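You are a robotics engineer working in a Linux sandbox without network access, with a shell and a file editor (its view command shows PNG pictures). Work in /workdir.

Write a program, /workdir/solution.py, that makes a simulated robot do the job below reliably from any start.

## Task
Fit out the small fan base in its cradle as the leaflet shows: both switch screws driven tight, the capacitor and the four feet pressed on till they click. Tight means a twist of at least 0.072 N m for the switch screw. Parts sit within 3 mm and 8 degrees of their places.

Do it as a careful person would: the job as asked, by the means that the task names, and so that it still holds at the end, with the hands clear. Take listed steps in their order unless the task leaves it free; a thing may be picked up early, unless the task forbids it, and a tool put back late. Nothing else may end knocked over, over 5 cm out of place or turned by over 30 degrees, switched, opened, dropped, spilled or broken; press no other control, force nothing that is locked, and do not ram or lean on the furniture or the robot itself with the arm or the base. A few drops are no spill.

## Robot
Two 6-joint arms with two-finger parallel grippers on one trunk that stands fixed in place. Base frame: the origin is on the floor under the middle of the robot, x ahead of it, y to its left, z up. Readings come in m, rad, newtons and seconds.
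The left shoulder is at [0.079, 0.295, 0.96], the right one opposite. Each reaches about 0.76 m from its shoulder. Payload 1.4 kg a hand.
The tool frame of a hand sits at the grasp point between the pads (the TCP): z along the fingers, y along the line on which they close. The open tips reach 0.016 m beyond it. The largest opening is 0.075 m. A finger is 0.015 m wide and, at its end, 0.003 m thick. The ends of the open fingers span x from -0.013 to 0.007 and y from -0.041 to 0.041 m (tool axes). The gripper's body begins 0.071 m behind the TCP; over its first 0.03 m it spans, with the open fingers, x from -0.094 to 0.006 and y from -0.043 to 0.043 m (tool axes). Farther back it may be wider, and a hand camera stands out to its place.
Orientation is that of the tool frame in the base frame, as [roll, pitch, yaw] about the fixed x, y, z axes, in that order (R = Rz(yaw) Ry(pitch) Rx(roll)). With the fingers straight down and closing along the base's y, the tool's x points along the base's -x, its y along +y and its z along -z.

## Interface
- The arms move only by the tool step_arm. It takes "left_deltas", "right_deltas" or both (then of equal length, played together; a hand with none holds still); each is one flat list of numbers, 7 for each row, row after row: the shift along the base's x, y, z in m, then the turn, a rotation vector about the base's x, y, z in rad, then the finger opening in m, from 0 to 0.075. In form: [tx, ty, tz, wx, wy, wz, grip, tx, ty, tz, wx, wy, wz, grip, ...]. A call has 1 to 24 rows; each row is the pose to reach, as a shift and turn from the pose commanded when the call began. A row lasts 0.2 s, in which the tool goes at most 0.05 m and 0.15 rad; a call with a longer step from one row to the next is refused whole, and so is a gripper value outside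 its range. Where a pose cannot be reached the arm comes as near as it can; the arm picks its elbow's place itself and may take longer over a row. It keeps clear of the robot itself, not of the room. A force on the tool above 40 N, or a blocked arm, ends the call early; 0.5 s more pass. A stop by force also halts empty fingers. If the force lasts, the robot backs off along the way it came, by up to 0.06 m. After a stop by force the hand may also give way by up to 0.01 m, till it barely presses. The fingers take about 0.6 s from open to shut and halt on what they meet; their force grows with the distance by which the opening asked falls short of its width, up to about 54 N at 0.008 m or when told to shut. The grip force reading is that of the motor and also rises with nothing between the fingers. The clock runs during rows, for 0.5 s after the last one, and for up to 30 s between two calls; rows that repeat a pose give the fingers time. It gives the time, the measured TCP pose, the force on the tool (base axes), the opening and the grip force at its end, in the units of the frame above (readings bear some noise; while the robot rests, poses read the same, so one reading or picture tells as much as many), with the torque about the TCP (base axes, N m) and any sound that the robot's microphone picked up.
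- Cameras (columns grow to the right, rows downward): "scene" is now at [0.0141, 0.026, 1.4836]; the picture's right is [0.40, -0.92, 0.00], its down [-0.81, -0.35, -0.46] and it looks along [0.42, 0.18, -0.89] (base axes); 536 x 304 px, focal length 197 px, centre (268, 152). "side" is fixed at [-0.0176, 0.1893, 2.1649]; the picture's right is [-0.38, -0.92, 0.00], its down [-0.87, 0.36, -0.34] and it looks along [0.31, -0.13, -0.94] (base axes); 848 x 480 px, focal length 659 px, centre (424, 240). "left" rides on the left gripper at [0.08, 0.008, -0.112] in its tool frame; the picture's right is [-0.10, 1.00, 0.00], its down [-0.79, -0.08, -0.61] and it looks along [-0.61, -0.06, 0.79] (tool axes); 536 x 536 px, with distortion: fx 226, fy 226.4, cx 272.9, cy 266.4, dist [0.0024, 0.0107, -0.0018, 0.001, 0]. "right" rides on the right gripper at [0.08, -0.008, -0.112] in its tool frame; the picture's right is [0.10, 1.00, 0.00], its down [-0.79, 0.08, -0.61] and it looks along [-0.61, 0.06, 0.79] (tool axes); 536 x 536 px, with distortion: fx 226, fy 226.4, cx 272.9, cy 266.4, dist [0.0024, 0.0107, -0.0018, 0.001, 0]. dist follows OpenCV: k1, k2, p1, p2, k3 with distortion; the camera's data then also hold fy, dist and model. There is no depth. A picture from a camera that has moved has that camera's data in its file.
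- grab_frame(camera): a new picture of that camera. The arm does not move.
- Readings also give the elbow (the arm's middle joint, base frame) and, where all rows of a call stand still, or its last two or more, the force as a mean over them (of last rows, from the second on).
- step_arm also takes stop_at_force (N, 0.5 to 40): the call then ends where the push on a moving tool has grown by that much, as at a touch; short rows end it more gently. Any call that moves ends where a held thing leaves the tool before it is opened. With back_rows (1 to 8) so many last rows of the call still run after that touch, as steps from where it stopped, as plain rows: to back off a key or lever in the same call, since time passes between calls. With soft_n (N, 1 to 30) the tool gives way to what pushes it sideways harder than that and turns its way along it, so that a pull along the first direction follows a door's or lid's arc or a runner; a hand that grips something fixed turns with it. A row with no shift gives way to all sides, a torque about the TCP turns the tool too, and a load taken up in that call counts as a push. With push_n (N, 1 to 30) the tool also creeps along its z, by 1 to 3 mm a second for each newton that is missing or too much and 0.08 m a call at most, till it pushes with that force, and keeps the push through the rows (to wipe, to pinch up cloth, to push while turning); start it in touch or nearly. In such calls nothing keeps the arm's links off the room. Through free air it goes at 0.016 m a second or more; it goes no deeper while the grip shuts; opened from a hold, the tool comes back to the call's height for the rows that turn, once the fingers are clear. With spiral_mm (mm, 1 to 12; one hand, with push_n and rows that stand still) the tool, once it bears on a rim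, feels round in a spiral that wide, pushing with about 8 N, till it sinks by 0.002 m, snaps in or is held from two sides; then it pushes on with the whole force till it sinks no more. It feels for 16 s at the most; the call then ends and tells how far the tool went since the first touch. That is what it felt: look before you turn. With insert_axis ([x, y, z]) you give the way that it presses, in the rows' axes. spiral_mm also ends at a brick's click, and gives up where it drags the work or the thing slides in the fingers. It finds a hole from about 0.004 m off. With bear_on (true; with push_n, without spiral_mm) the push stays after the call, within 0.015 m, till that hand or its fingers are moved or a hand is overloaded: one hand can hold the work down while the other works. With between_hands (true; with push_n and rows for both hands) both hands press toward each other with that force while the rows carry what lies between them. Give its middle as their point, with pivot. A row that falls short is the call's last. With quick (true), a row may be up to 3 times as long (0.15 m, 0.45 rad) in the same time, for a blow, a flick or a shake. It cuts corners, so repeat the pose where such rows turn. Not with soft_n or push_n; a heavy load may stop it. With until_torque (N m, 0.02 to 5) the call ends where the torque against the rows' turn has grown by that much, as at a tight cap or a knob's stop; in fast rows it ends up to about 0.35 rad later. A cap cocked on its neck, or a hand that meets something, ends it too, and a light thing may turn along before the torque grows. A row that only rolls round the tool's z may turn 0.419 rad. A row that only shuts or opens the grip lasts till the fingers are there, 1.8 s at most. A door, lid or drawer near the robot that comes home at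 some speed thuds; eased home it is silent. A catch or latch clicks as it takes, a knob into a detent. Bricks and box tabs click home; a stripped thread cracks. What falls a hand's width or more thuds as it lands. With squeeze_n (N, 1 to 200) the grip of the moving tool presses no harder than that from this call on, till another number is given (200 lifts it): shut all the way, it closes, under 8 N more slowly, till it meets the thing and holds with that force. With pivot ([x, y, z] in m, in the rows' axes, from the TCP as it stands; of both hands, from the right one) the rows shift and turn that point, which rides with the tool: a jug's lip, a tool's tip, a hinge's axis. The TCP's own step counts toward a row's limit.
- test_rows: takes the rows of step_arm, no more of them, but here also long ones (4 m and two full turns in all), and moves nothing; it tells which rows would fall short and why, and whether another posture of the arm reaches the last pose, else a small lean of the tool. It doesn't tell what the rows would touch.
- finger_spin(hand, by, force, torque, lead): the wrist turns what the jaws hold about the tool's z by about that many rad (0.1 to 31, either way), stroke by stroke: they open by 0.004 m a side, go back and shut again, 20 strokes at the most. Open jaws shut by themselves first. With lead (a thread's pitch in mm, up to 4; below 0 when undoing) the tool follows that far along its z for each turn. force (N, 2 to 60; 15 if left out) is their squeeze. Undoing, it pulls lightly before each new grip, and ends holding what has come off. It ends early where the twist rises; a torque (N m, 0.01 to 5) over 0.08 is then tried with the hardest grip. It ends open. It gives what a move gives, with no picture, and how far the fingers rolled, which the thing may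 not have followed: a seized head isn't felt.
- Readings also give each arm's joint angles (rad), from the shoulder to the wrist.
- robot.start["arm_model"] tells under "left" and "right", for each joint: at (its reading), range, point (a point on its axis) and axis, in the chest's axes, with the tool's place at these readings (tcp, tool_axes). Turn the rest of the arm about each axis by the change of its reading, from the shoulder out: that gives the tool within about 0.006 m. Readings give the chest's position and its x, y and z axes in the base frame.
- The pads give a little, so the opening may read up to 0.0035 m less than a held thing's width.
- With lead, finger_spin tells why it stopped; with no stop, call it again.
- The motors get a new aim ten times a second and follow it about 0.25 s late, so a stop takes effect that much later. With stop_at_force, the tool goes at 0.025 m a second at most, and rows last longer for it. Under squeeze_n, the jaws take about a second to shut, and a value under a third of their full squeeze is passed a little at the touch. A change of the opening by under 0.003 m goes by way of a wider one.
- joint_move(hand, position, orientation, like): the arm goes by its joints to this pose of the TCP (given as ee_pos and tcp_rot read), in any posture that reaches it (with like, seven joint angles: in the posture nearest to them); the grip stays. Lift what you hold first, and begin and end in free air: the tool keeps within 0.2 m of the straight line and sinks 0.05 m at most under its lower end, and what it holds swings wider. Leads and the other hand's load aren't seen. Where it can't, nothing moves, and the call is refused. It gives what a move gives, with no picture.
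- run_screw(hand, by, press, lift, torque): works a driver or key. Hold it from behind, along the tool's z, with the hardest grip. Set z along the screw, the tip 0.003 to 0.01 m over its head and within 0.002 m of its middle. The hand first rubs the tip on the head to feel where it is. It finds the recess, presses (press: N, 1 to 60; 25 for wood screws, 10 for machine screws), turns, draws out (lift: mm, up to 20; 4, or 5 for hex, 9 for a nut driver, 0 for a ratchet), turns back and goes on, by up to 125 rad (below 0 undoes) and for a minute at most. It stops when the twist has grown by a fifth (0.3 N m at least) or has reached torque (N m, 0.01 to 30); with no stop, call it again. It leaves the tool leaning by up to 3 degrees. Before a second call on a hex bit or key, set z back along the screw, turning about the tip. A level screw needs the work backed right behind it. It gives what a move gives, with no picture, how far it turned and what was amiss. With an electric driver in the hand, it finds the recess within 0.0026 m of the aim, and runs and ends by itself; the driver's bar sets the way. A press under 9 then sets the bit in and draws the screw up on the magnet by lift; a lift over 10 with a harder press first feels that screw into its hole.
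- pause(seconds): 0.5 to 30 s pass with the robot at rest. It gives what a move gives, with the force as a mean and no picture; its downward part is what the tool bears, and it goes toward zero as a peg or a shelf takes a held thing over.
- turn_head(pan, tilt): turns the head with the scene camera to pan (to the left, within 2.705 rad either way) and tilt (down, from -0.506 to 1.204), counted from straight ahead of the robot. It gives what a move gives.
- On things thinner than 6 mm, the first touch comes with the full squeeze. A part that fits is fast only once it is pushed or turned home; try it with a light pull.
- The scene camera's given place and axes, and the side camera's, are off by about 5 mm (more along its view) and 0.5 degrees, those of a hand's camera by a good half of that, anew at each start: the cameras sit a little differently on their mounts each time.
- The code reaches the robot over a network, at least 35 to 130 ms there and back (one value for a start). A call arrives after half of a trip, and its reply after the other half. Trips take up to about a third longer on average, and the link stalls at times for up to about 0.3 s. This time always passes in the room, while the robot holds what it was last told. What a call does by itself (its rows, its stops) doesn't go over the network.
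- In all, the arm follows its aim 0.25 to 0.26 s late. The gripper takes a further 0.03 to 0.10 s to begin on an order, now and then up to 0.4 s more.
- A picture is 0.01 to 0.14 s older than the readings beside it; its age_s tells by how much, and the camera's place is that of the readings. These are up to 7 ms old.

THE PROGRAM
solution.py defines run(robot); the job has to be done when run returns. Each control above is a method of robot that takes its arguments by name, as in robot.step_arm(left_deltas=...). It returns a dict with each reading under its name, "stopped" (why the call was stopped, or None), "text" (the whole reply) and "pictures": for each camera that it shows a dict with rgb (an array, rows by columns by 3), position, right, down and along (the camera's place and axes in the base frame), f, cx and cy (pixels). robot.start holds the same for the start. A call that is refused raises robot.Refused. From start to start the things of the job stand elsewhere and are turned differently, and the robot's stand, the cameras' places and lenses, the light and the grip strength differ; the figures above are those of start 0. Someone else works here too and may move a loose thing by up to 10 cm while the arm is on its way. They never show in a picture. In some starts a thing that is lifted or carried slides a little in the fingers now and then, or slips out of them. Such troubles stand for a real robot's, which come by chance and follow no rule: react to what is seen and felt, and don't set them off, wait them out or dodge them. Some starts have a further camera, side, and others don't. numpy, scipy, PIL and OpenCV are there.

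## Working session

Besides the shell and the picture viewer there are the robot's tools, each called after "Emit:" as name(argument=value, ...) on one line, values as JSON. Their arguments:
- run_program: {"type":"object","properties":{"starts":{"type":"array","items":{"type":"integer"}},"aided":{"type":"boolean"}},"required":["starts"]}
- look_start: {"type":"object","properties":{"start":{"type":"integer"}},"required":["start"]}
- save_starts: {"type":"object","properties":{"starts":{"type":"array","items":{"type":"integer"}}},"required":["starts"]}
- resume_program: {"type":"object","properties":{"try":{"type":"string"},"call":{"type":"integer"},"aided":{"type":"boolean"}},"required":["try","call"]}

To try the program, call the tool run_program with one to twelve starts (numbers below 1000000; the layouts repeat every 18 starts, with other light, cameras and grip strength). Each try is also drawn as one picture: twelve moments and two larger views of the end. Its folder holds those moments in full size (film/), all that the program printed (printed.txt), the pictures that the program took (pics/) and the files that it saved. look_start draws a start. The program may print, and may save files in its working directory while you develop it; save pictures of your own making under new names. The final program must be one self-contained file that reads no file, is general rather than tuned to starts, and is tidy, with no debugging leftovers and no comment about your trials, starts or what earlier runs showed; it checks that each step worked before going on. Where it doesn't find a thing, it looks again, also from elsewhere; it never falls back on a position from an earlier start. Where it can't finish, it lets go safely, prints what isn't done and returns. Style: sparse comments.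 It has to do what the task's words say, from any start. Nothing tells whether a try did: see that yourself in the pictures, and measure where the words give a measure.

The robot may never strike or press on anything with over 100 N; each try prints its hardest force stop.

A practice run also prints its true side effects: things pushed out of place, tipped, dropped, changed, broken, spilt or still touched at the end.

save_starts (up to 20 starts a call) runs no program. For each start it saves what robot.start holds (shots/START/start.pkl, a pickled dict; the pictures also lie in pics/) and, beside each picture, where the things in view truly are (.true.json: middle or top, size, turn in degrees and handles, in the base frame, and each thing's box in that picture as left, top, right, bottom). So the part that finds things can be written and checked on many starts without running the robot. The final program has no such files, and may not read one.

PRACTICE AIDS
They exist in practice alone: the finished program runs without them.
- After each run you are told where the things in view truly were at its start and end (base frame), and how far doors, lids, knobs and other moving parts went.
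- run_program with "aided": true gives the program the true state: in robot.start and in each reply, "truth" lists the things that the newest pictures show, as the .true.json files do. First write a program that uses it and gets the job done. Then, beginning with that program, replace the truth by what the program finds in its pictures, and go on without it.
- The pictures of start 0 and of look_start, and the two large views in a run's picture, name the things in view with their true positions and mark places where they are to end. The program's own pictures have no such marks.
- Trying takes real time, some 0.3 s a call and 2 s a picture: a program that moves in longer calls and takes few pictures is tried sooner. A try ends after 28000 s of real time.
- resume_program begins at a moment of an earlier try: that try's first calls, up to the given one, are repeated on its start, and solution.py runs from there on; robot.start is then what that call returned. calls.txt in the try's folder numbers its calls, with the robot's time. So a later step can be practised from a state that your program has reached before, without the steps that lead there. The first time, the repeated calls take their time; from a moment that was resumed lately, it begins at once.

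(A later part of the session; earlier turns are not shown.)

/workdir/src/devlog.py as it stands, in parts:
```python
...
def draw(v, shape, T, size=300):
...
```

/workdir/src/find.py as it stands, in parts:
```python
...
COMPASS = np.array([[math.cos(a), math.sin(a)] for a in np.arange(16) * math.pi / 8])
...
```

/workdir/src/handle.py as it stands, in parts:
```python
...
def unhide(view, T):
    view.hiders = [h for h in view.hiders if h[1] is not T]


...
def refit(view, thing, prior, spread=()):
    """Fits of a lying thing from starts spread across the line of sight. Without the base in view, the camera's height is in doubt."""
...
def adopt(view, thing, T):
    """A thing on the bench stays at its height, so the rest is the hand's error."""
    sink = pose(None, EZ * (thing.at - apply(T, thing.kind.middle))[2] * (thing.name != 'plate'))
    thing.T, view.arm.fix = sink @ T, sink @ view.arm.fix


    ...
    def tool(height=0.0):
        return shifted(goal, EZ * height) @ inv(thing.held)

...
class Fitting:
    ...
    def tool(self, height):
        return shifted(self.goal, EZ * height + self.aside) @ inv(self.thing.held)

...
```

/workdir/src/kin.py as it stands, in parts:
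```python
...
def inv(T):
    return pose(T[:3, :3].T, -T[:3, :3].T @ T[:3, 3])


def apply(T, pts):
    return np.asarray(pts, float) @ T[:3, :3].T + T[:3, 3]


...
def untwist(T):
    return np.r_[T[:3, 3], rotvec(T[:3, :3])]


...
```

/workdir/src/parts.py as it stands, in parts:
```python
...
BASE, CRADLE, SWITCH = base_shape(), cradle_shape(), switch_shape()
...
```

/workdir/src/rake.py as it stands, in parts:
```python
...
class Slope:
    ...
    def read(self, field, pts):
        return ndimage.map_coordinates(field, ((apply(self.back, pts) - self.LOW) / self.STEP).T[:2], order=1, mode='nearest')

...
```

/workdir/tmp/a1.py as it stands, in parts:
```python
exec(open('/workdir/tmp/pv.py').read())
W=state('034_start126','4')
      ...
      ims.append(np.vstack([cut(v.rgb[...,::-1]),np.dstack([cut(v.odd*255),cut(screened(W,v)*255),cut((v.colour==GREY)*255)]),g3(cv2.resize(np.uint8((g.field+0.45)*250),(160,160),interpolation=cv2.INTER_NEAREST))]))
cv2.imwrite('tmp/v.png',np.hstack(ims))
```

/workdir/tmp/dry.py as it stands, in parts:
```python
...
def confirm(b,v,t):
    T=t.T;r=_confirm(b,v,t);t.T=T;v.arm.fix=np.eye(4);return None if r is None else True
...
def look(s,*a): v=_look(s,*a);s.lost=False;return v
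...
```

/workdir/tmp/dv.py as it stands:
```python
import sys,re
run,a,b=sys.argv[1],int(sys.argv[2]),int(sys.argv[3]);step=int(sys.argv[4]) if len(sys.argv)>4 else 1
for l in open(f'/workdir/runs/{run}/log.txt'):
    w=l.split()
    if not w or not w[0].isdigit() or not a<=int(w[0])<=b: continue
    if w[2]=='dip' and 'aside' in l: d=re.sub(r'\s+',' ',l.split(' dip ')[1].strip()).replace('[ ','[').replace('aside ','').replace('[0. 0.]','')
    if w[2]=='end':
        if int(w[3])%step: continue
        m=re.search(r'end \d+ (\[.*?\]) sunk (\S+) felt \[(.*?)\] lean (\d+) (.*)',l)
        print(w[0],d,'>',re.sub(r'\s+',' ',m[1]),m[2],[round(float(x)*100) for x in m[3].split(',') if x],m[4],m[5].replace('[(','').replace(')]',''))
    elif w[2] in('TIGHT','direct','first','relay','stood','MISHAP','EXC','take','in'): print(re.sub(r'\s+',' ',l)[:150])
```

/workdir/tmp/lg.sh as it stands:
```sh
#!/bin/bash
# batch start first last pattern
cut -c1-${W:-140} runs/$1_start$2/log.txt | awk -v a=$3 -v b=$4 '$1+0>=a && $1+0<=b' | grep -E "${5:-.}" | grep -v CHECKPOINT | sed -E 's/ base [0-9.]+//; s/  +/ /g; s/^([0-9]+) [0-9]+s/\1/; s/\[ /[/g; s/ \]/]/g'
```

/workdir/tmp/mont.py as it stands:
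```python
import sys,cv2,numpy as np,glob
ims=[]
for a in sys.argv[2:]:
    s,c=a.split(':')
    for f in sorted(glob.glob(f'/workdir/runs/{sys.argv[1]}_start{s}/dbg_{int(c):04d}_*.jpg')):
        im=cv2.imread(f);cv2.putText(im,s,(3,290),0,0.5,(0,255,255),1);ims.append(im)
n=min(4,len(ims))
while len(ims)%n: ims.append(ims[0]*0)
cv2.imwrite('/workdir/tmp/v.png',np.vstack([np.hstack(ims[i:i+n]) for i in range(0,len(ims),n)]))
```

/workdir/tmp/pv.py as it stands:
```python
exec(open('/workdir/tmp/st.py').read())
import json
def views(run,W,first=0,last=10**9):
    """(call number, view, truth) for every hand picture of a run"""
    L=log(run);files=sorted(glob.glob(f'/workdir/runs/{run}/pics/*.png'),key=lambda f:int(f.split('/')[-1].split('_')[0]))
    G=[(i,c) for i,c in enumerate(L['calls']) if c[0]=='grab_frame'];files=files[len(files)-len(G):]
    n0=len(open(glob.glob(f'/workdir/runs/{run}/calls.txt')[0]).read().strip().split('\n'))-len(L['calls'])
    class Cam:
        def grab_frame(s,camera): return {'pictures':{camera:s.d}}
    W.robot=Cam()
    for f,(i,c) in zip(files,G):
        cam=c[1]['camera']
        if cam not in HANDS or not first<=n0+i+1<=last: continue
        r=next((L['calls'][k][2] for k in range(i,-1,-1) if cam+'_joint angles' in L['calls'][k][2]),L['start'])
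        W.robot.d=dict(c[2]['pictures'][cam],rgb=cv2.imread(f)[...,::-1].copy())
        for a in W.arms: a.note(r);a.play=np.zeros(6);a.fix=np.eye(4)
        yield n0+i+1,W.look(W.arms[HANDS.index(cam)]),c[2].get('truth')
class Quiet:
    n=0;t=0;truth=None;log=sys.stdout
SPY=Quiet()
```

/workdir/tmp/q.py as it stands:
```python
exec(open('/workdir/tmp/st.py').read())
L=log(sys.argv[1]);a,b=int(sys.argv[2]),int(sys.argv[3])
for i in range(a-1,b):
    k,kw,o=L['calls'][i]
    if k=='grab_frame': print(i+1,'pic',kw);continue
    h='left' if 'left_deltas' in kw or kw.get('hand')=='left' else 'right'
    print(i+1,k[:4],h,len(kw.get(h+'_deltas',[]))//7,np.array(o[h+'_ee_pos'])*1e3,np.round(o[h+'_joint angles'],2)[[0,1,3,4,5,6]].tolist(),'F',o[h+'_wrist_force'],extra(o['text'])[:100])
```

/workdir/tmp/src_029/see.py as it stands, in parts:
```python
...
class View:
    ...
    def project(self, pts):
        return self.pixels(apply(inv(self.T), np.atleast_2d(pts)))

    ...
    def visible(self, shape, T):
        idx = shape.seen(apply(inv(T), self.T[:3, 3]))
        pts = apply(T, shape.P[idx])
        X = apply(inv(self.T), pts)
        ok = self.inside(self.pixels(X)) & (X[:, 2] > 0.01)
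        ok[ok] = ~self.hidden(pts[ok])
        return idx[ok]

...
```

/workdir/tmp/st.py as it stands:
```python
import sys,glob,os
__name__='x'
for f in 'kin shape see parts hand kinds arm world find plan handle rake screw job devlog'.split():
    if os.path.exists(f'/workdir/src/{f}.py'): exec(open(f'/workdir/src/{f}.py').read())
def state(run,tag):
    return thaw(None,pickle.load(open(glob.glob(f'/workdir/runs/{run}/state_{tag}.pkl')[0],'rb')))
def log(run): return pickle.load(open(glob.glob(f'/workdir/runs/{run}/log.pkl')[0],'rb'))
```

```bash
cd /workdir; python tmp/dv.py 034_start129 860 1330 | cut -c1-110 | sed -n '3,7p;12p;18p;24p;28,29p'; python tmp/dv.py 034_start137 520 980 | cut -c1-110 | sed -n '3,7p;12p;18p;24p;28,29p';python tmp/dv.py 034_start134 440 910 | cut -c1-110 | sed -n '3,7p;12p;18p;24p;28,29p'; W=150 tmp/lg.sh 034 129 846 866 sight | cut -c1-80|tail -2;W=150 tmp/lg.sh 034 137 511 529 sight | cut -c1-80|tail -2
cat > tmp/de.py <<'E'
exec(open('/workdir/tmp/pv.py').read())
ims=[]
for run,ns in (('034_start129',(864,866,1326)),('034_start130',(596,598,1214))):
    W=state(run,'6')
    for n in ns:
        for k,v,t in views(run,W,n-2,n): last=(k,v)
        k,v=last; im=v.rgb[::-1,::-1][110:420,190:350,::-1]; im=cv2.resize(im,None,fx=1.6,fy=1.6,interpolation=cv2.INTER_CUBIC); cv2.putText(im,str(k),(3,14),0,.5,(0,0,255));ims.append(im)
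cv2.imwrite('tmp/v.png',np.hstack(ims))
E
python tmp/de.py
```

```text
887 0 [-0.6 -1.3 -5.2]  > [-0.7 -0.5 -6.8] 6.8 [4, 9, 9, 11, 9] 49 0.797, 167.0
906 1 [0.2 -0.2 -4. ]  > [ 0.6 -0.3 -7.4] 5.0 [9, 10, 11, 8, 7] 48 0.797, 78.0
919 2 [0.3 0. -2.6]  > [ 0.8 -0.2 -7.9] 4.2 [10, 11, 12, 8, 8] 49 0.797, -12.0
934 3 [0.4 -0.1 -1.9]  > [ 0.9 -0.3 -8. ] 3.5 [10, 6, 11, 12, 9] 49 0.796, -101.0
949 4 [0.4 0. -1.8]  > [ 0.8 -0.3 -8. ] 3.1 [10, 8, 14, 12, 9] 49 0.796, 169.0
1022 9 [0.1 -0. -1.7]  > [ 0.4 -0. -9.1] 3.3 [11, 13, 7, 13, 8] 51 0.795, 81.0
1136 15 [-0.1 -0.3 -1.8]  > [ 0.2 0.1 -10.1] 3.0 [11, 8, 13, 5, 3] 52 0.794, -96.0
1240 21 [0. 0.1 -1.5]  > [ 0.5 0.4 -12.1] 3.2 [14, 14, 16, 6, 5] 53 0.793, 85.0
1320 25 [0.1 0.4 -2.6]  > [ 0.5 0.4 -12. ] 3.0 [50] 55 0.792, -177.0
1326 1687s TIGHT 25 down 9.0 
550 0 [-0.4 0.5 -4. ]  > [ 0.5 0.2 -5.5] 5.5 [6, 12, 9, 12, 10] 47 0.797, 54.0
565 1 [0.1 0.5 -3. ]  > [ 1.1 0.4 -5.9] 4.3 [7, 14, 12, 9, 5] 48 0.797, -37.0
584 2 [0.2 0.2 -2.2]  > [ 0.9 0.1 -5.8] 3.3 [14, 10, 7, 8, 11] 48 0.797, -126.0
599 3 [-0.1 0.1 -2.1]  > [ 0.8 0.1 -6.2] 3.4 [8, 10, 12, 10, 7] 49 0.796, 145.0
616 4 [0.2 0.2 -1.8]  > [ 0.8 0.1 -6.2] 3.1 [7, 6, 10, 11, 10] 49 0.796, 54.0
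703 9 [0.1 0. -1.8]  > [ 0.5 0.1 -7.1] 2.8 [10, 12, 11, 11, 10] 51 0.795, -38.0
801 15 [0.1 0. -1.7]  > [ 1.1 0. -8.4] 3.0 [10, 9, 8, 7, 8] 53 0.794, 143.0
903 21 [0.2 0.2 -2. ]  > [ 1.2 0. -9.5] 3.0 [5, 13, 11, 7, 7] 56 0.793, -36.0
968 25 [0. 0. -1.9]  > [ 1.1 0.1 -9.7] 2.7 [9, 12, 6, 30] 58 0.792, 82.0
972 1224s TIGHT 25 down 7.0 
460 0 [-0.4 -0.3 -4.4]  > [ 4. 0.4 -6.1] 6.1 [6, 7, 7, 11, 8] 49 0.797, -95.0
477 1 [0.2 0.2 -2.3]  > [ 2.5 0.1 -5.8] 3.8 [7, 10, 13, 9, 7] 51 0.797, -177.0
494 2 [0.1 0.4 -1.7]  > [ 4. 0.4 -6. ] 3.3 [11, 5, 9, 9, 8] 52 0.797, 86.0
509 3 [0.1 0.1 -1.6]  > [ 2.4 0.1 -5.6] 2.7 [8, 8, 10, 10, 9] 54 0.796, 1.0
530 4 [0. 0. -1.7]  > [ 1.6 0.2 -5.6] 2.7 [6, 7, 11, 9, 9] 56 0.796, -86.0
617 9 [0.4 0.1 -1.9]  > [ 1.2 -0.1 -6.6] 3.2 [10, 7, 9, 10, 9] 59 0.795, -179.0
715 15 [0.2 -0. -1.8]  > [ 2.1 0.1 -7.4] 3.1 [8, 10, 6, 8, 5] 64 0.794, -3.0
809 21 [-0.2 -0.2 -1.1]  > [ 1.1 0.3 -8.2] 3.1 [10, 10, 9, 8, 4] 71 0.793, 179.0
878 25 [-0.1 -0. -1.3]  > [ 0.4 -0. -8.2] 2.6 [30] 73 0.792, -84.0
898 26 [-0.2 -0.2 -1.8]  > [ 0.4 0.2 -8.6] 3.1 [28] 73 0.792, -84.0
860 sight share 0.67 n 122 lean [-44.7 -195.5] tip z 801.5 []
862 sight share 0.71 n 120 lean [-46.6 -197.] tip z 800.4 []
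523 sight share 0.96 n 123 lean [-100.9 -122.9] tip z 802.9 []
525 sight share 0.94 n 123 lean [-103. -121.7] tip z 802.9 []
```

View /workdir/tmp/v.png

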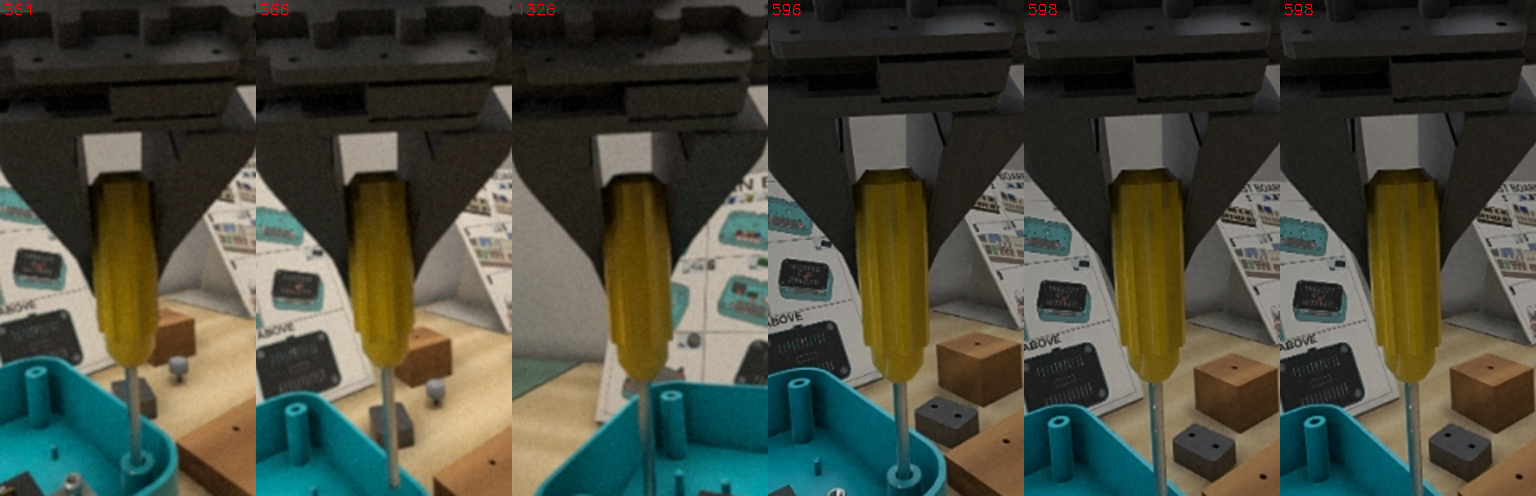

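```bash
cd /workdir; W=190 tmp/lg.sh 034 136 90 260 "move|take|confirm|set down|gauge" | sed -E 's/\[\(.*//' | head -24; python tmp/mont.py 034 136:103 136:112 136:132 136:155 136:167 >/dev/null; ls runs/034_start136/dbg_01* | head -20 | tr '\n' ' '
```

```text
110 move white key left cost 2.0 tilt 30 None 0.0 
112 confirm white key share 0.86 presence 0.78 [2.5 -0.4 0.5]
132 take white key left q2 1.80 slack 24 room 12 off 0.9 n 8 [0.1 -0. 0.3 7.6 -57.6 -0.5] gap 0.0 of 11.7 share 0.23
134 move white key left cost 3.8 tilt 12 0 0.0 
136 confirm white key share 0.80 presence 0.99 [-1.3 0.9 -0.1]
140 take white key left q2 1.38 slack 24 room 12 off 0.8 n 0 [-0.1 1. -0.6 1.5 -3.2 3.4] gap 13.0 of 13.7 share 0.73
142 gauge share 0.66 n 77 [-0.3 0.1 -0.2 -4.2 1.4 2.7]
153 set down [-2.5 0.4 -0.2] [0.47 0.35 0.75] 
153 move white key left cost 2.0 tilt 30 None 0.0 
155 confirm white key share 0.85 presence 0.87 [0.45 0.92 0.52]
167 take white key left q2 2.10 slack 24 room 12 off 0.9 n 4 [-0.1 0.1 0.5 -4.8 -54.6 6.3] gap 0.0 of 11.7 share 0.22
169 move white key left cost 3.8 tilt 12 0 0.0 
171 confirm white key share 0.78 presence 1.00 [-1.4 0.2 0.]
179 take white key left q2 1.51 slack 24 room 12 off 0.8 n 2 [0.1 0.5 1. -2.2 -4. -1.9] gap 13.0 of 13.7 share 0.79
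181 gauge share 0.57 n 76 [-0.1 0.2 -0. -3.1 0.1 0.9]
190 set down [-4.4 2.6 -0.4] [0.47 0.36 0.75] 
190 move white key left cost 2.0 tilt 30 None 0.0 
192 confirm white key share 0.85 presence 0.82 [0.88 0.62 0.56]
204 take white key left q2 2.10 slack 24 room 12 off 0.9 n 4 [0.7 -0.2 0. 6. -52.9 7.5] gap 0.0 of 11.7 share 0.22
206 move white key left cost 3.8 tilt 12 0 0.0 
208 confirm white key share 0.76 presence 1.00 [-1.3 -0.3 0.6]
214 take white key left q2 1.67 slack 24 room 12 off 0.8 n 1 [0.2 -0.9 0.1 -0. -7.4 -16.3] gap 12.8 of 13.7 share 0.94
216 gauge share 0.75 n 77 [-0.1 0. -0. 7.2 7. -2.3]
224 set down [-5.8 2.3 -0.7] [0.47 0.36 0.75] 
runs/034_start136/dbg_0108_0.jpg runs/034_start136/dbg_0110_0.jpg runs/034_start136/dbg_0112_0.jpg runs/034_start136/dbg_0132_0.jpg runs/034_start136/dbg_0136_0.jpg runs/034_start136/dbg_0140_0.jpg runs/034_start136/dbg_0142_0.jpg runs/034_start136/dbg_0155_0.jpg runs/034_start136/dbg_0167_0.jpg runs/034_start136/dbg_0171_0.jpg runs/034_start136/dbg_0179_0.jpg runs/034_start136/dbg_0181_0.jpg runs/034_start136/dbg_0192_0.jpg 
```

View /workdir/tmp/v.png

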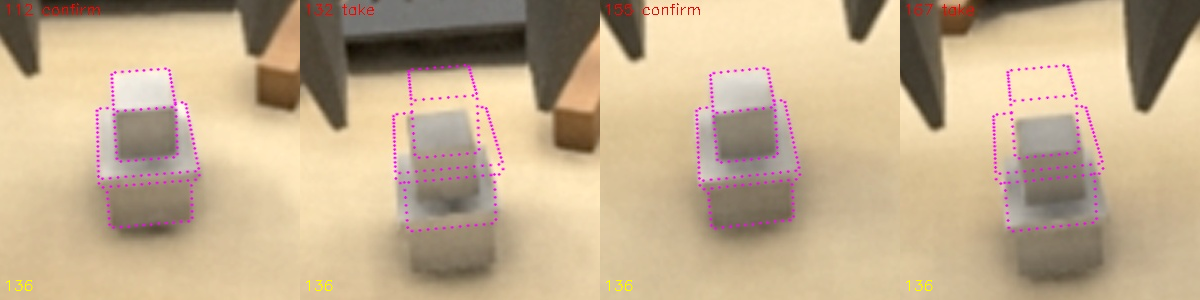

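```bash
cd /workdir; cat > tmp/wk.py <<'E'
exec(open('/workdir/tmp/pv.py').read())
run='034_start136';W=state(run,'0')
key=[t for t in W.things if t.name=='white key'][0]
a=W.arms[0];print(a.chain.lo.round(2).tolist(),a.chain.hi.round(2).tolist())
ims=[]
for n,v,t in views(run,W,110,132):
    unhide(v,key.T);f=max(refit(v,key,key.T,[*COMPASS[::4]*0.004,*COMPASS[::4]*0.008]),key=lambda f:f.score)
    print(n,v.q.round(3).tolist(),'base %.2f'%v.share,(v.tool[:3,3]*1e3),'key %.2f'%f.share,(f.T-key.T)[:3,3]*1e3,[x['centre'] for x in t if 'white' in x['name']])
    if n in(112,116,131): ims.append(v.rgb[::-1,::-1,::-1])
cv2.imwrite('tmp/v.png',np.hstack(ims))
E
python tmp/wk.py
```

```text
[-2.58, -1.54, 0.03, -1.54, 0.03, -2.06] [3.02, 2.06, 3.05, 1.54, 3.11, 2.06]
110 [0.231, 1.17, 0.579, 0.935, 1.597, 1.003] base 0.90 [646.9 121.8 864.8] key 0.00 [0. 0. 0.] [[0.514, 0.319, 0.753]]
112 [0.003, 0.624, 1.817, 0.277, 1.736, 0.253] base 0.60 [511.3 308.4 796. ] key 0.87 [2.2 0.7 0.6] [[0.514, 0.319, 0.753]]
115 [0.003, 0.697, 1.799, 0.211, 1.736, 0.243] base 0.68 [520.4 309.2 774.4] key 0.84 [2.6 0.9 1.5] [[0.514, 0.319, 0.753]]
117 [0.005, 0.68, 1.801, 0.207, 1.754, 0.232] base 0.55 [524.8 314.2 781.3] key 0.85 [4.5 2.5 0.3] [[0.514, 0.319, 0.753]]
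119 [0.003, 0.679, 1.799, 0.209, 1.748, 0.228] base 0.54 [524.6 313.3 781.6] key 0.84 [3.4 2.2 0.5] [[0.514, 0.319, 0.753]]
121 [0.003, 0.678, 1.8, 0.208, 1.744, 0.228] base 0.57 [524.3 312.  781.5] key 0.82 [2.8 1.5 0.4] [[0.514, 0.319, 0.753]]
123 [0.003, 0.677, 1.799, 0.209, 1.744, 0.223] base 0.53 [524.5 312.2 782. ] key 0.83 [2.7 1.5 0.6] [[0.514, 0.319, 0.753]]
125 [0.002, 0.673, 1.799, 0.21, 1.744, 0.222] base 0.45 [525.  312.6 783. ] key 0.65 [-0.4  1.2 -0.5] [[0.514, 0.319, 0.753]]
127 [0.006, 0.674, 1.798, 0.211, 1.758, 0.223] base 0.46 [525.2 313.1 783.1] key 0.90 [ 2.6  0.6 -0.5] [[0.514, 0.319, 0.753]]
129 [0.01, 0.673, 1.799, 0.213, 1.761, 0.222] base 0.45 [524.6 312.  783.1] key 0.68 [ 0.1  0.2 -0.8] [[0.514, 0.319, 0.753]]
131 [0.012, 0.673, 1.799, 0.213, 1.761, 0.223] base 0.46 [524.5 310.8 783.1] key 0.69 [ 0.1 -0.3 -0.9] [[0.514, 0.319, 0.753]]
```

View /workdir/tmp/v.png

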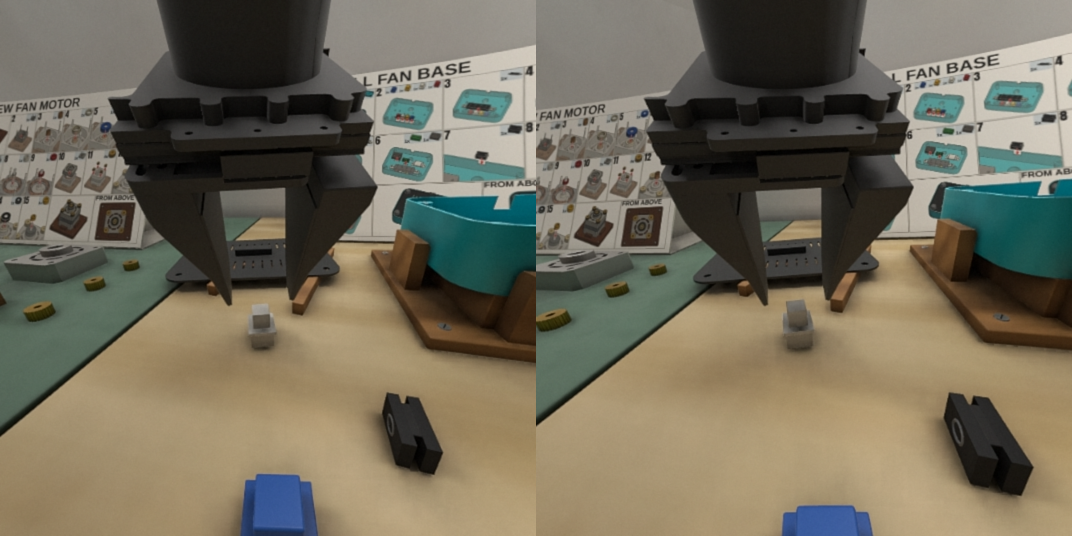

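```bash
cd /workdir; sed -i 's/^def views(run,W,first=0,last=10\*\*9):/def views(run,W,first=0,last=10**9,live=False):/; s/for a in W.arms: a.note(r);a.play=np.zeros(6);a.fix=np.eye(4)/for a in W.arms: a.note(r);a.play=np.zeros(6);a.fix=a.fix if live else np.eye(4)/' tmp/pv.py
cat > tmp/wk.py <<'E'
exec(open('/workdir/tmp/pv.py').read())
run='034_start136';W=state(run,'0')
key=[t for t in W.things if t.name=='white key'][0];first=key.T
for a in W.arms:a.fix=np.eye(4)
ims=[]
for n,v,t in views(run,W,112,132,True):
    if n==112: confirm(W,v,key)
    else:
        unhide(v,key.T);f=refit(v,key,first)[0]
        print(n,'base %.2f'%v.share,(v.tool[:3,3]*1e3),'key %.2f n %d'%(f.share,f.count),(f.T-key.T)[:3,3]*1e3,untwist(inv(W.base)@v.fix@W.base)*1e3,len(v.visible(BASE,W.base)))
        if n<120: ims.append(draw(v,key.shape,f.T))
        if f.share>.5: adopt(v,key,f.T)
    if n in (115,117):ims.append(draw(v,BASE,W.base))
cv2.imwrite('tmp/v.png',np.hstack(ims))
E
python tmp/wk.py; rm -f dbg_*; python tmp/q.py 2>&1 | head -3
```

```text
0 0s confirm white key share 0.87 presence 0.80 base 0.60 [2.2 0.7 0.6]
115 base 0.71 [519.9 308.1 774.3] key 0.83 n 142 [-0.  -0.9  1.4] [-1.4 -2.5  2.5  0.3 -4.  -2.6] 48
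117 base 0.56 [524.4 313.3 781.1] key 0.63 n 142 [-1.4  0.8 -0.3] [ 0.8  0.5  2.2 -3.8 -2.1  1.5] 47
119 base 0.58 [524.7 313.2 782. ] key 0.61 n 142 [-0.1  0.7  0.1] [ 0.8  0.5  2.4 -3.7 -0.2  1.5] 47
121 base 0.55 [524.5 312.3 781.6] key 0.64 n 142 [-0.8 -0.4 -0.1] [ 0.3 -0.1  2.  -3.6 -1.4  0.4] 47
123 base 0.54 [524.5 312.1 781.8] key 0.59 n 143 [ 0.7 -0.2 -0.9] [-0.  -0.4  1.8 -3.4 -3.2 -0.2] 47
125 base 0.47 [524.9 312.3 784.6] key 0.62 n 143 [-0.4  0.2  0.3] [-0.  -0.4  2.7 -3.4 -3.2 -0.2] 47
127 base 0.49 [525.  312.8 784.4] key 0.62 n 142 [-0.2 -1.4  0.3] [-0.  -0.4  2.3 -3.4 -3.2 -0.2] 47
129 base 0.44 [524.5 311.7 784. ] key 0.68 n 142 [0.1 0.3 0. ] [-0.  -0.4  2.  -3.4 -3.2 -0.2] 48
131 base 0.46 [524.4 310.5 784.1] key 0.69 n 143 [ 0.1 -0.3 -0.3] [-0.  -0.4  2.  -3.4 -3.2 -0.2] 48
Traceback (most recent call last):
  File "/workdir/tmp/q.py", line 2, in <module>
    L=log(sys.argv[1]);a,b=int(sys.argv[2]),int(sys.argv[3])
```

View /workdir/tmp/v.png

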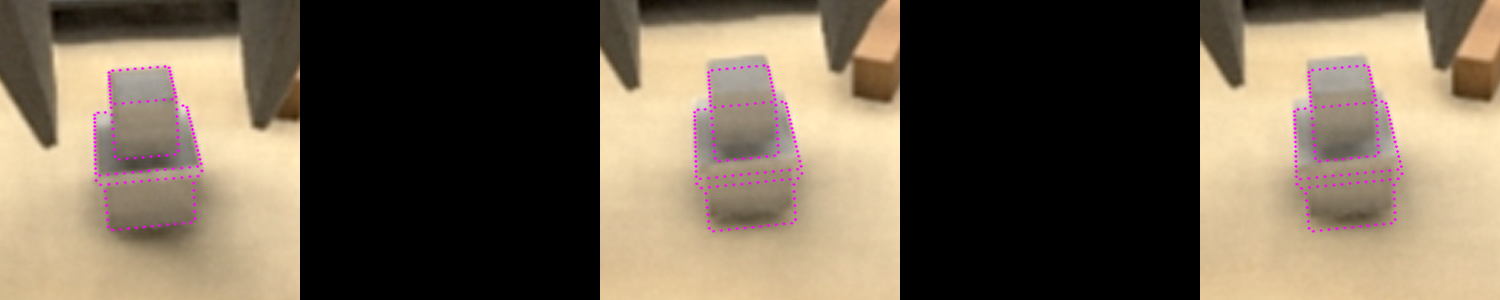

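```bash
cd /workdir; grep -E "^(112|132|155|167|192|204) " runs/034_start136/log.txt | grep -oE "^[0-9]+|base [0-9.]+" | tr '\n' ' '; cat > tmp/wk.py <<'E'
exec(open('/workdir/tmp/pv.py').read())
run='034_start136';W=state(run,'0')
key=[t for t in W.things if t.name=='white key'][0];first=key.T
for n,v,t in views(run,W,115,117):
    a=v.arm
    for play in (np.zeros(6),np.array([1,1,-1,-1,0,-1.]),np.array([-1,1,-1,-1,1,-1.]),np.array([1,-1,1,1,1,-1.])):
        a.play=play;a.fix=np.eye(4);v=W.look(a);unhide(v,key.T)
        f=max(refit(v,key,key.T,[*COMPASS[::4]*0.004,*COMPASS[::4]*0.008]),key=lambda f:f.score)
        print(n,'base %.2f'%v.share,(v.tool[:3,3]*1e3),'key %.2f'%f.share,(f.T-key.T)[:3,3]*1e3,untwist(inv(W.base)@v.fix@W.base)*1e3, np.linalg.eigvalsh(np.linalg.inv(v.info+np.eye(6)*1e2)[:3,:3])**.5*1e3 if v.seen is not None else '')
im=v.rgb[...,::-1].copy();v.hiders=v.hiders[:-2]
idx=v.visible(BASE,W.base);print(len(idx))
for p in v.project(apply(W.base,BASE.P[idx])): cv2.circle(im,(int(p[0]),int(p[1])),1,(255,0,255),-1)
cv2.imwrite('tmp/v.png',cv2.resize(im[::-1,::-1][150:380,300:],None,fx=2.5,fy=2.5))
E
python tmp/wk.py; sed -n 20,75p src/see.py
```

```text
112 base 0.54 132 base 0.58 155 base 0.46 167 base 0.75 192 base 0.43 204 base 0.76 115 base 0.68 [520.4 309.2 774.4] key 0.84 [2.6 0.9 1.5] [-0.7 -1.3  2.5  0.3 -2.7 -1.4] [ 0.3  4.9 54.5]
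115 base 0.83 [520.3 310.3 774.6] key 0.85 [2.5 2.1 1.6] [-0.7 -1.3  2.2  0.2 -0.8 -1.4] [ 0.4  2.8 52.7]
115 base 0.66 [521.5 310.6 770.3] key 0.83 [ 1.9  1.6 -1.6] [ 1.5  1.9  0.6 -8.1 -9.2  2.6] [ 0.7  4.7 93.3]
115 base 0.70 [520.3 309.  774.3] key 0.85 [2.5 0.8 1.4] [-1.3 -2.3  2.5  1.7 -2.9 -2.6] [ 0.3  3.3 54.3]
117 base 0.55 [524.8 314.2 781.3] key 0.85 [4.5 2.5 0.3] [ 1.3  1.5  2.4 -3.9 -1.1  2.2] [ 0.3  1.5 37.6]
117 base 0.56 [524.4 314.7 781.4] key 0.85 [4.1 3.1 0.4] [ 0.9  0.9  1.8 -2.8 -0.7  1.5] [ 0.3  1.5 36.9]
117 base 0.57 [524.9 313.1 780.9] key 0.85 [ 4.5  1.4 -0.1] [ 1.6  2.1  1.5 -3.7 -0.5  2.9] [ 0.3  1.5 37.8]
117 base 0.56 [524.8 314.4 781.1] key 0.85 [4.4 2.6 0.2] [ 0.9  0.9  2.3 -2.9 -0.7  1.5] [ 0.3  1.5 36.8]
126
        img = cv2.GaussianBlur(self.rgb.astype(np.float32), (0, 0), 0.6)
        return img * np.float32(170 / max(np.percentile(img[::2, ::2], 90), 20))

    def pixels(self, X):
        x, y = (X[:, :2] / np.maximum(X[:, 2:], 1e-3)).clip(-3, 3).T
        k1, k2, p1, p2, k3 = self.dist
        r = x * x + y * y
        g = 1 + r * (k1 + r * (k2 + r * k3))
        return np.c_[x * g + 2 * p1 * x * y + p2 * (r + 2 * x * x), y * g + p1 * (r + 2 * y * y) + 2 * p2 * x * y] * self.f + self.c

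    def project(self, pts):
        return self.pixels(apply(inv(self.T), np.atleast_2d(pts)))

    def rays(self, uv):
        K = np.array([[self.f[0], 0, self.c[0]], [0, self.f[1], self.c[1]], [0, 0, 1]])
        n = cv2.undistortPoints(np.asarray(uv, float).reshape(-1, 1, 2), K, self.dist)[:, 0]
        return np.c_[n, np.ones(len(n))] @ self.T[:3, :3].T

    def on_level(self, uv, z):
        d = self.rays(uv)
        return self.T[:3, 3] + d * ((z - self.T[2, 3]) / np.minimum(d[:, 2], -1e-3))[:, None]

    def inside(self, uv, rim=3):
        h, w = self.rgb.shape[:2]
        return (uv[:, 0] > rim) & (uv[:, 0] < w - 1 - rim) & (uv[:, 1] > rim) & (uv[:, 1] < h - 1 - rim)

    def hidden(self, pts, but=None):
        hid = np.zeros(len(pts), bool)
        for shape, T, grow in self.hiders:
            if T is not but:
                back = inv(T)
                hid |= shape.blocks(apply(back, pts), apply(back, self.T[:3, 3]), grow)
        return hid

    def colours(self, uv):
        uv = np.asarray(uv, np.float32)
        rows = uv.reshape(len(uv), -1, 2)
        out = cv2.remap(self.img, rows[..., 0], rows[..., 1], cv2.INTER_LINEAR, borderMode=cv2.BORDER_REPLICATE)
        return out.reshape(uv.shape[:-1] + (3,))

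    def visible(self, shape, T):
        idx = shape.seen(apply(inv(T), self.T[:3, 3]))
        pts = apply(T, shape.P[idx])
        X = apply(inv(self.T), pts)
        ok = self.inside(self.pixels(X)) & (X[:, 2] > 0.01)
        ok[ok] = ~self.hidden(pts[ok])
        return idx[ok]

    def contour(self, shape, T, idx):
        M = inv(self.T) @ T
        X = apply(M, shape.P[idx])
        uv = self.pixels(X)
        t = self.pixels(X + shape.tan[idx] @ M[:3, :3].T * 1e-4) - uv
        t /= np.linalg.norm(t, axis=1)[:, None] + 1e-12
        facing = np.sum(X * (shape.n1[idx] @ M[:3, :3].T), 1) < 0
        return X, uv, t[:, ::-1] * (-1, 1) * np.where(facing, 1, -1)[:, None]
```

View /workdir/tmp/v.png

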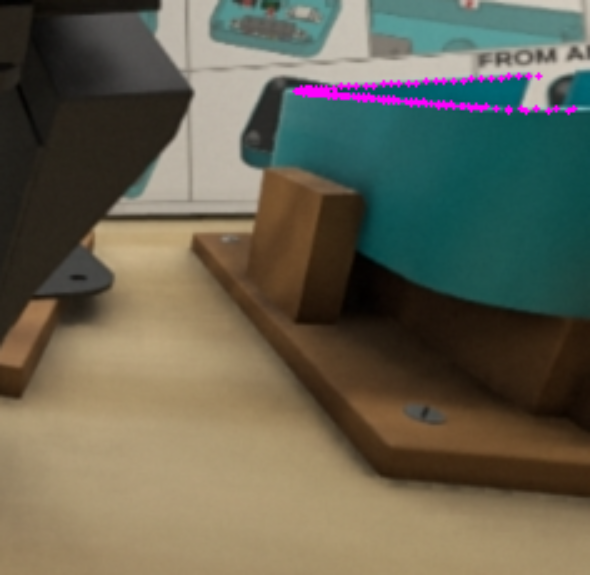

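```bash
cd /workdir; n=$(grep -n "move screw" runs/034_start135/log.txt | head -1 | cut -d: -f2 | cut -d' ' -f1); W=170 tmp/lg.sh 034 135 $n 99999 "move|take|gauge|stuck| aim|IN|feel" | sed -E 's/stuck \[[^]]*\]/stuck/; s/feel \[[^]]*\]/feel/; s/ q2 [0-9.]+//' | head -22 | cut -c1-100; grep -n "^SWITCH" -B8 src/parts.py | cut -c1-170 | tail -12
```

```text
1741 move screw left cost 1.0 tilt 0 None 0.0 
1741 move screw left cost 1.0 tilt 0 None 0.0 
1749 take screw left slack 24 room 12 off 0.2 n 1 [-0.1 0. 0. -4.2 -10.4 2.9] gap 7.7 of 9.0 share 1
1751 gauge share 0.85 n 33 [0. -0.2 0. 1.6 -0.4 -0.]
1764 feel xyz [-3.5 -1.8 7.] TRUE [8, 0, 7] tilt 1
1766 feel xyz [-3.5 -1.8 7.] TRUE [8, 0, 7] tilt 1
1776 aim 0.3 n 4 [1.2 1.5 10.9] aside [0. 0.]
1785 stuck xyz [-0.7 -1. 4.3] TRUE [10, 1, 4] tilt 2
1789 aim 0.9 n 1 [0.9 1.8 10.8] aside [0. 0.]
1798 stuck xyz [-1.1 -0.8 4.3] TRUE [10, 1, 4] tilt 2
1802 aim 0.9 n 1 [0.2 1.7 10.] aside [-0.46 0.19]
1811 stuck xyz [-1.3 -0.5 4.3] TRUE [10, 1, 4] tilt 1
1815 aim 0.6 n 1 [1.4 0.9 10.6] aside [0.5 -0.5]
1824 stuck xyz [-0.5 -1.5 4.3] TRUE [10, 0, 4] tilt 2
1828 aim 0.5 n 1 [0.6 1.8 9.9] aside [-0.33 0.8]
1837 stuck xyz [-1.1 -0.4 4.4] TRUE [10, 1, 4] tilt 1
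1841 gauge share 0.73 n 26 [0.04 0.04 0.02 -0.48 -0.32 0.]
1857 feel xyz [-3.3 -1.7 7.1] TRUE [8, 0, 7] tilt 1
1859 feel xyz [-3.3 -1.6 7.1] TRUE [8, 0, 7] tilt 1
1871 aim 0.7 n 5 [1. 1.7 11.1] aside [0. 0.]
1880 stuck xyz [-0.8 -0.8 4.4] TRUE [10, 1, 4] tilt 1
1884 aim 0.9 n 1 [1. 2.1 10.4] aside [0.19 0.46]
```

```bash
cd /workdir; for s in 126 134; do echo == $s; W=230 tmp/lg.sh 034 $s 0 99999 "screw|gauge|set down|stroke|EXC|DROP|stuck" | awk '/stroke screw|move screw/{f=1} f' | grep -v "^[0-9]* search" | sed -E 's/stuck \[[^]]*\]/stuck/; s/ q2 [0-9.]+//; s/slack [0-9]+ //' | uniq | cut -c1-150 | head -$([ $s = 126 ] && echo 34 || echo 12); done; grep -n "screw" src/kinds.py | cut -c1-260
```

```text
== 126
212 stroke screw right cost -5.2 [-120.1 50. 165. 0. 0.3 0.2 -58.2] ['screw']
238 gauge share 0.86 n 223 [0.1 -0.4 0.2 6. 0.5 -1.]
238 stroke screw right cost -5.5 [-120.1 50. -180. 0. 0. 0.3 -58.2] ['screw']
276 screw ways 1 score 97 lead 17.3 [0.7 -0.7 0.17] [([0.669, -0.013, 0.743], 57.0, 78)]
276 raked screw 1 [105. -153.2] [0.67 -0.01 0.74] [([0.669, -0.013, 0.743], 57.0, 78)]
276 stroke screw right cost -4.4 [-135.1 40. 180. 0. 0. 0.1 -45.3] ['screw']
320 screw ways 1 score 97 lead 14.2 [-0.25 -0.95 0.17] [([0.633, -0.033, 0.743], 132.0, 78)]
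320 raked screw 1 [66.2 -174.] [0.63 -0.03 0.74] [([0.633, -0.033, 0.743], 132.0, 78)]
320 stroke screw right cost -4.7 [149.9 50. -165. 0. 0.3 0.1 -51.4] ['screw']
349 screw ways 1 score 97 lead 13.5 [-0.7 -0.7 0.17] [([0.587, -0.016, 0.743], 136.0, 78)]
349 raked screw 1 [21.9 -157.2] [0.59 -0.01 0.74] [([0.587, -0.016, 0.743], 136.0, 78)]
349 stroke screw right cost -4.5 [149.9 40. -180. -8.6 0.8 0.1 -54.7] ['screw']
377 screw ways 1 score 97 lead 6.3 [-0.85 -0.49 0.17] [([0.555, 0.013, 0.743], 117.0, 78)]
377 raked screw 1 [-9.2 -127.2] [0.55 0.02 0.74] [([0.555, 0.013, 0.743], 117.0, 78)]
377 stroke screw right cost -4.9 [179.9 50. 180. 0. 0.7 0.3 -59.1] ['screw']
424 screw ways 1 score 97 lead 8.6 [-0.49 -0.85 0.17] [([0.51, 0.013, 0.743], 164.0, 78)]
424 raked screw 1 [-54.5 -128.2] [0.51 0.01 0.74] [([0.51, 0.013, 0.743], 164.0, 78)]
435 set down [-2.5 -0.4 -0.] [0.43 0.01 0.75] [([0.43, 0.005, 0.751], -60.0, 0)]
451 gauge share 0.93 n 190 [-0.2 0. -0.2 -5.3 1.1 3.]
464 move screw right cost 13.5 tilt 44 0 0.0 
470 confirm screw share 0.92 lead 7.5 [-1.3 0.8 -0.]
485 take screw right room 4 off 0.9 n 4 [-0.7 -0. -0.3 10.7 5.6 -4.] gap 7.6 of 9.0 share 0.20
487 gauge share 0.80 n 15 [-1.5 -0.3 -0.9 0.2 -0.1 0.2]
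501 set down [4.1 1.3 10.5] [0.44 -0.24 0.75] [([0.452, -0.24, 0.743], -20.0, 78)]
501 move screw right cost 3.2 tilt 6 0 0.0 
504 confirm screw share 0.40 lead -25.6 [6.9 -0.2 0.3]
504 screw ways 1 score 12 lead 5.9 [-0.7 0.7 0.17] [([0.452, -0.24, 0.743], -20.0, 78)]
506 screw ways 1 score 97 lead 8.5 [-0.95 -0.25 0.17] [([0.452, -0.24, 0.743], -20.0, 78)]
506 move screw right cost 3.3 tilt 9 None 0.0 rough
508 confirm screw share 0.71 lead -14.1 [7.7 -15.8 1.4]
590 EXC the screw is not to be found
612 screw ways 1 score 49 lead 25.1 [0. 0.98 0.17] [([0.452, -0.24, 0.743], -20.0, 78)]
612 move screw right cost 4.4 tilt 42 None 0.0 
616 confirm screw share 0.90 lead 26.6 [0.2 -3. -1.4]
== 134
231 move screw left cost 1.0 tilt 0 None 0.0 
233 confirm screw share 1.08 lead 22.6 [-0.6 -2.6 -0.1]
241 take screw left room 12 off 0.8 n 2 [0.3 0.6 0.4 -0.8 -6.9 -5.6] gap 7.7 of 9.0 share 1.02
243 gauge share 0.96 n 26 [-0.2 -0.2 -0.1 4.1 -0.9 -0.]
274 stuck xyz [-1.3 -0.1 4.3] TRUE [-3, 5, 4] tilt 1
284 IN screw attempt 1
288 check screw share 0.78 n 36 [0.1 0.1 1.8 -2.6 4.7 0.] TRUE [-1, 6, 0] tilt 0
288 move screw right cost 12.4 tilt 2 1 0.0 
291 confirm screw share 1.07 lead 12.1 [-3.5 -2.3 -1.1]
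300 take screw right room 4 off 0.8 n 2 [-0.2 0.1 -0.6 9.2 -8.7 -4.2] gap 7.7 of 9.0 share 0.74
302 gauge share 0.75 n 24 [-1.6 -0.2 -1.2 10. -0.1 45.3]
310 set down [-1.7 -0.5 -0.9] [0.4 0.01 0.74] [([0.404, 0.014, 0.743], -20.0, 78)]
68:    'screw': Kind(SCREW, GREY, -0.15, 24, [((0, 0, 13.2), EY, 9, (0, 1.1), 0)], (1, 2, 3.5, 5), [(0, 80, 0), (0, 180, 0)]),
86:NUMBER = {'screw': 2, 'foot': 4}
87:KINDS['screw'].steepest = 0.8
88:KINDS['screw'].ease, KINDS['foot'].ease, KINDS['plate'].ease = 0.9, 1.1, 1.1
```

```bash
cd /workdir; cat > tmp/wk.py <<'E'
exec(open('/workdir/tmp/pv.py').read())
run='034_start126';W=state(run,'4')
ims=[]
for n,v,t in views(run,W,489,508):
    print(n,v.q.round(2).tolist(),(v.tool[:3,3]*1e3))
    if n in(495,504,506,508): ims.append(cv2.resize(v.rgb[::-1,::-1,::-1][100:480,80:460],(400,400)))
cv2.imwrite('tmp/v.png',np.hstack(ims))
E
python tmp/wk.py; cat tmp/se4.py | head -30
```

```text
491 [-0.22, 0.64, 2.24, 0.02, 0.96, 1.89] [ 438.5 -251.4  772.7]
504 [0.18, 0.61, 1.73, 0.76, 1.47, -1.16] [ 437.  -255.9  805.2]
506 [0.4, 0.49, 2.17, -0.14, 1.67, -0.92] [ 471.3 -180.2  794.4]
508 [0.29, 1.01, 1.06, 1.07, 1.72, -0.05] [ 491.  -200.8  796.4]
import sys;sys.argv=['x','[]']
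exec(open('/workdir/tmp/se.py').read())
class V: pass
_G=Glint
def Glint_(v,at,w):
    g=v.g;g.grey=np.float32(g.grey.clip(0,1)*g.known);return g
res=[]
for d in data:
    G=[mk(g,0.65,0.45,0) for g in d[5]]
    for g in G: g.view.g=g;g.view.inside=lambda uv:[True];g.view.hiders=[]
    Glint=Glint_
    w=screw_ways([g.view for g in G],d[1]);w1=screw_ways([G[0].view],d[1]);Glint=_G
    res.append((d[2],w[0][1],round(lead(w,w[0][2])),w1[0][1],round(lead(w1,w[0][2])),d[0]))
for r in res:
    if (r[0]>0)!=(r[1]>0) or r[2]<10 or r[0]>0 or r[4]<0: print(r)
print(len(res))
```

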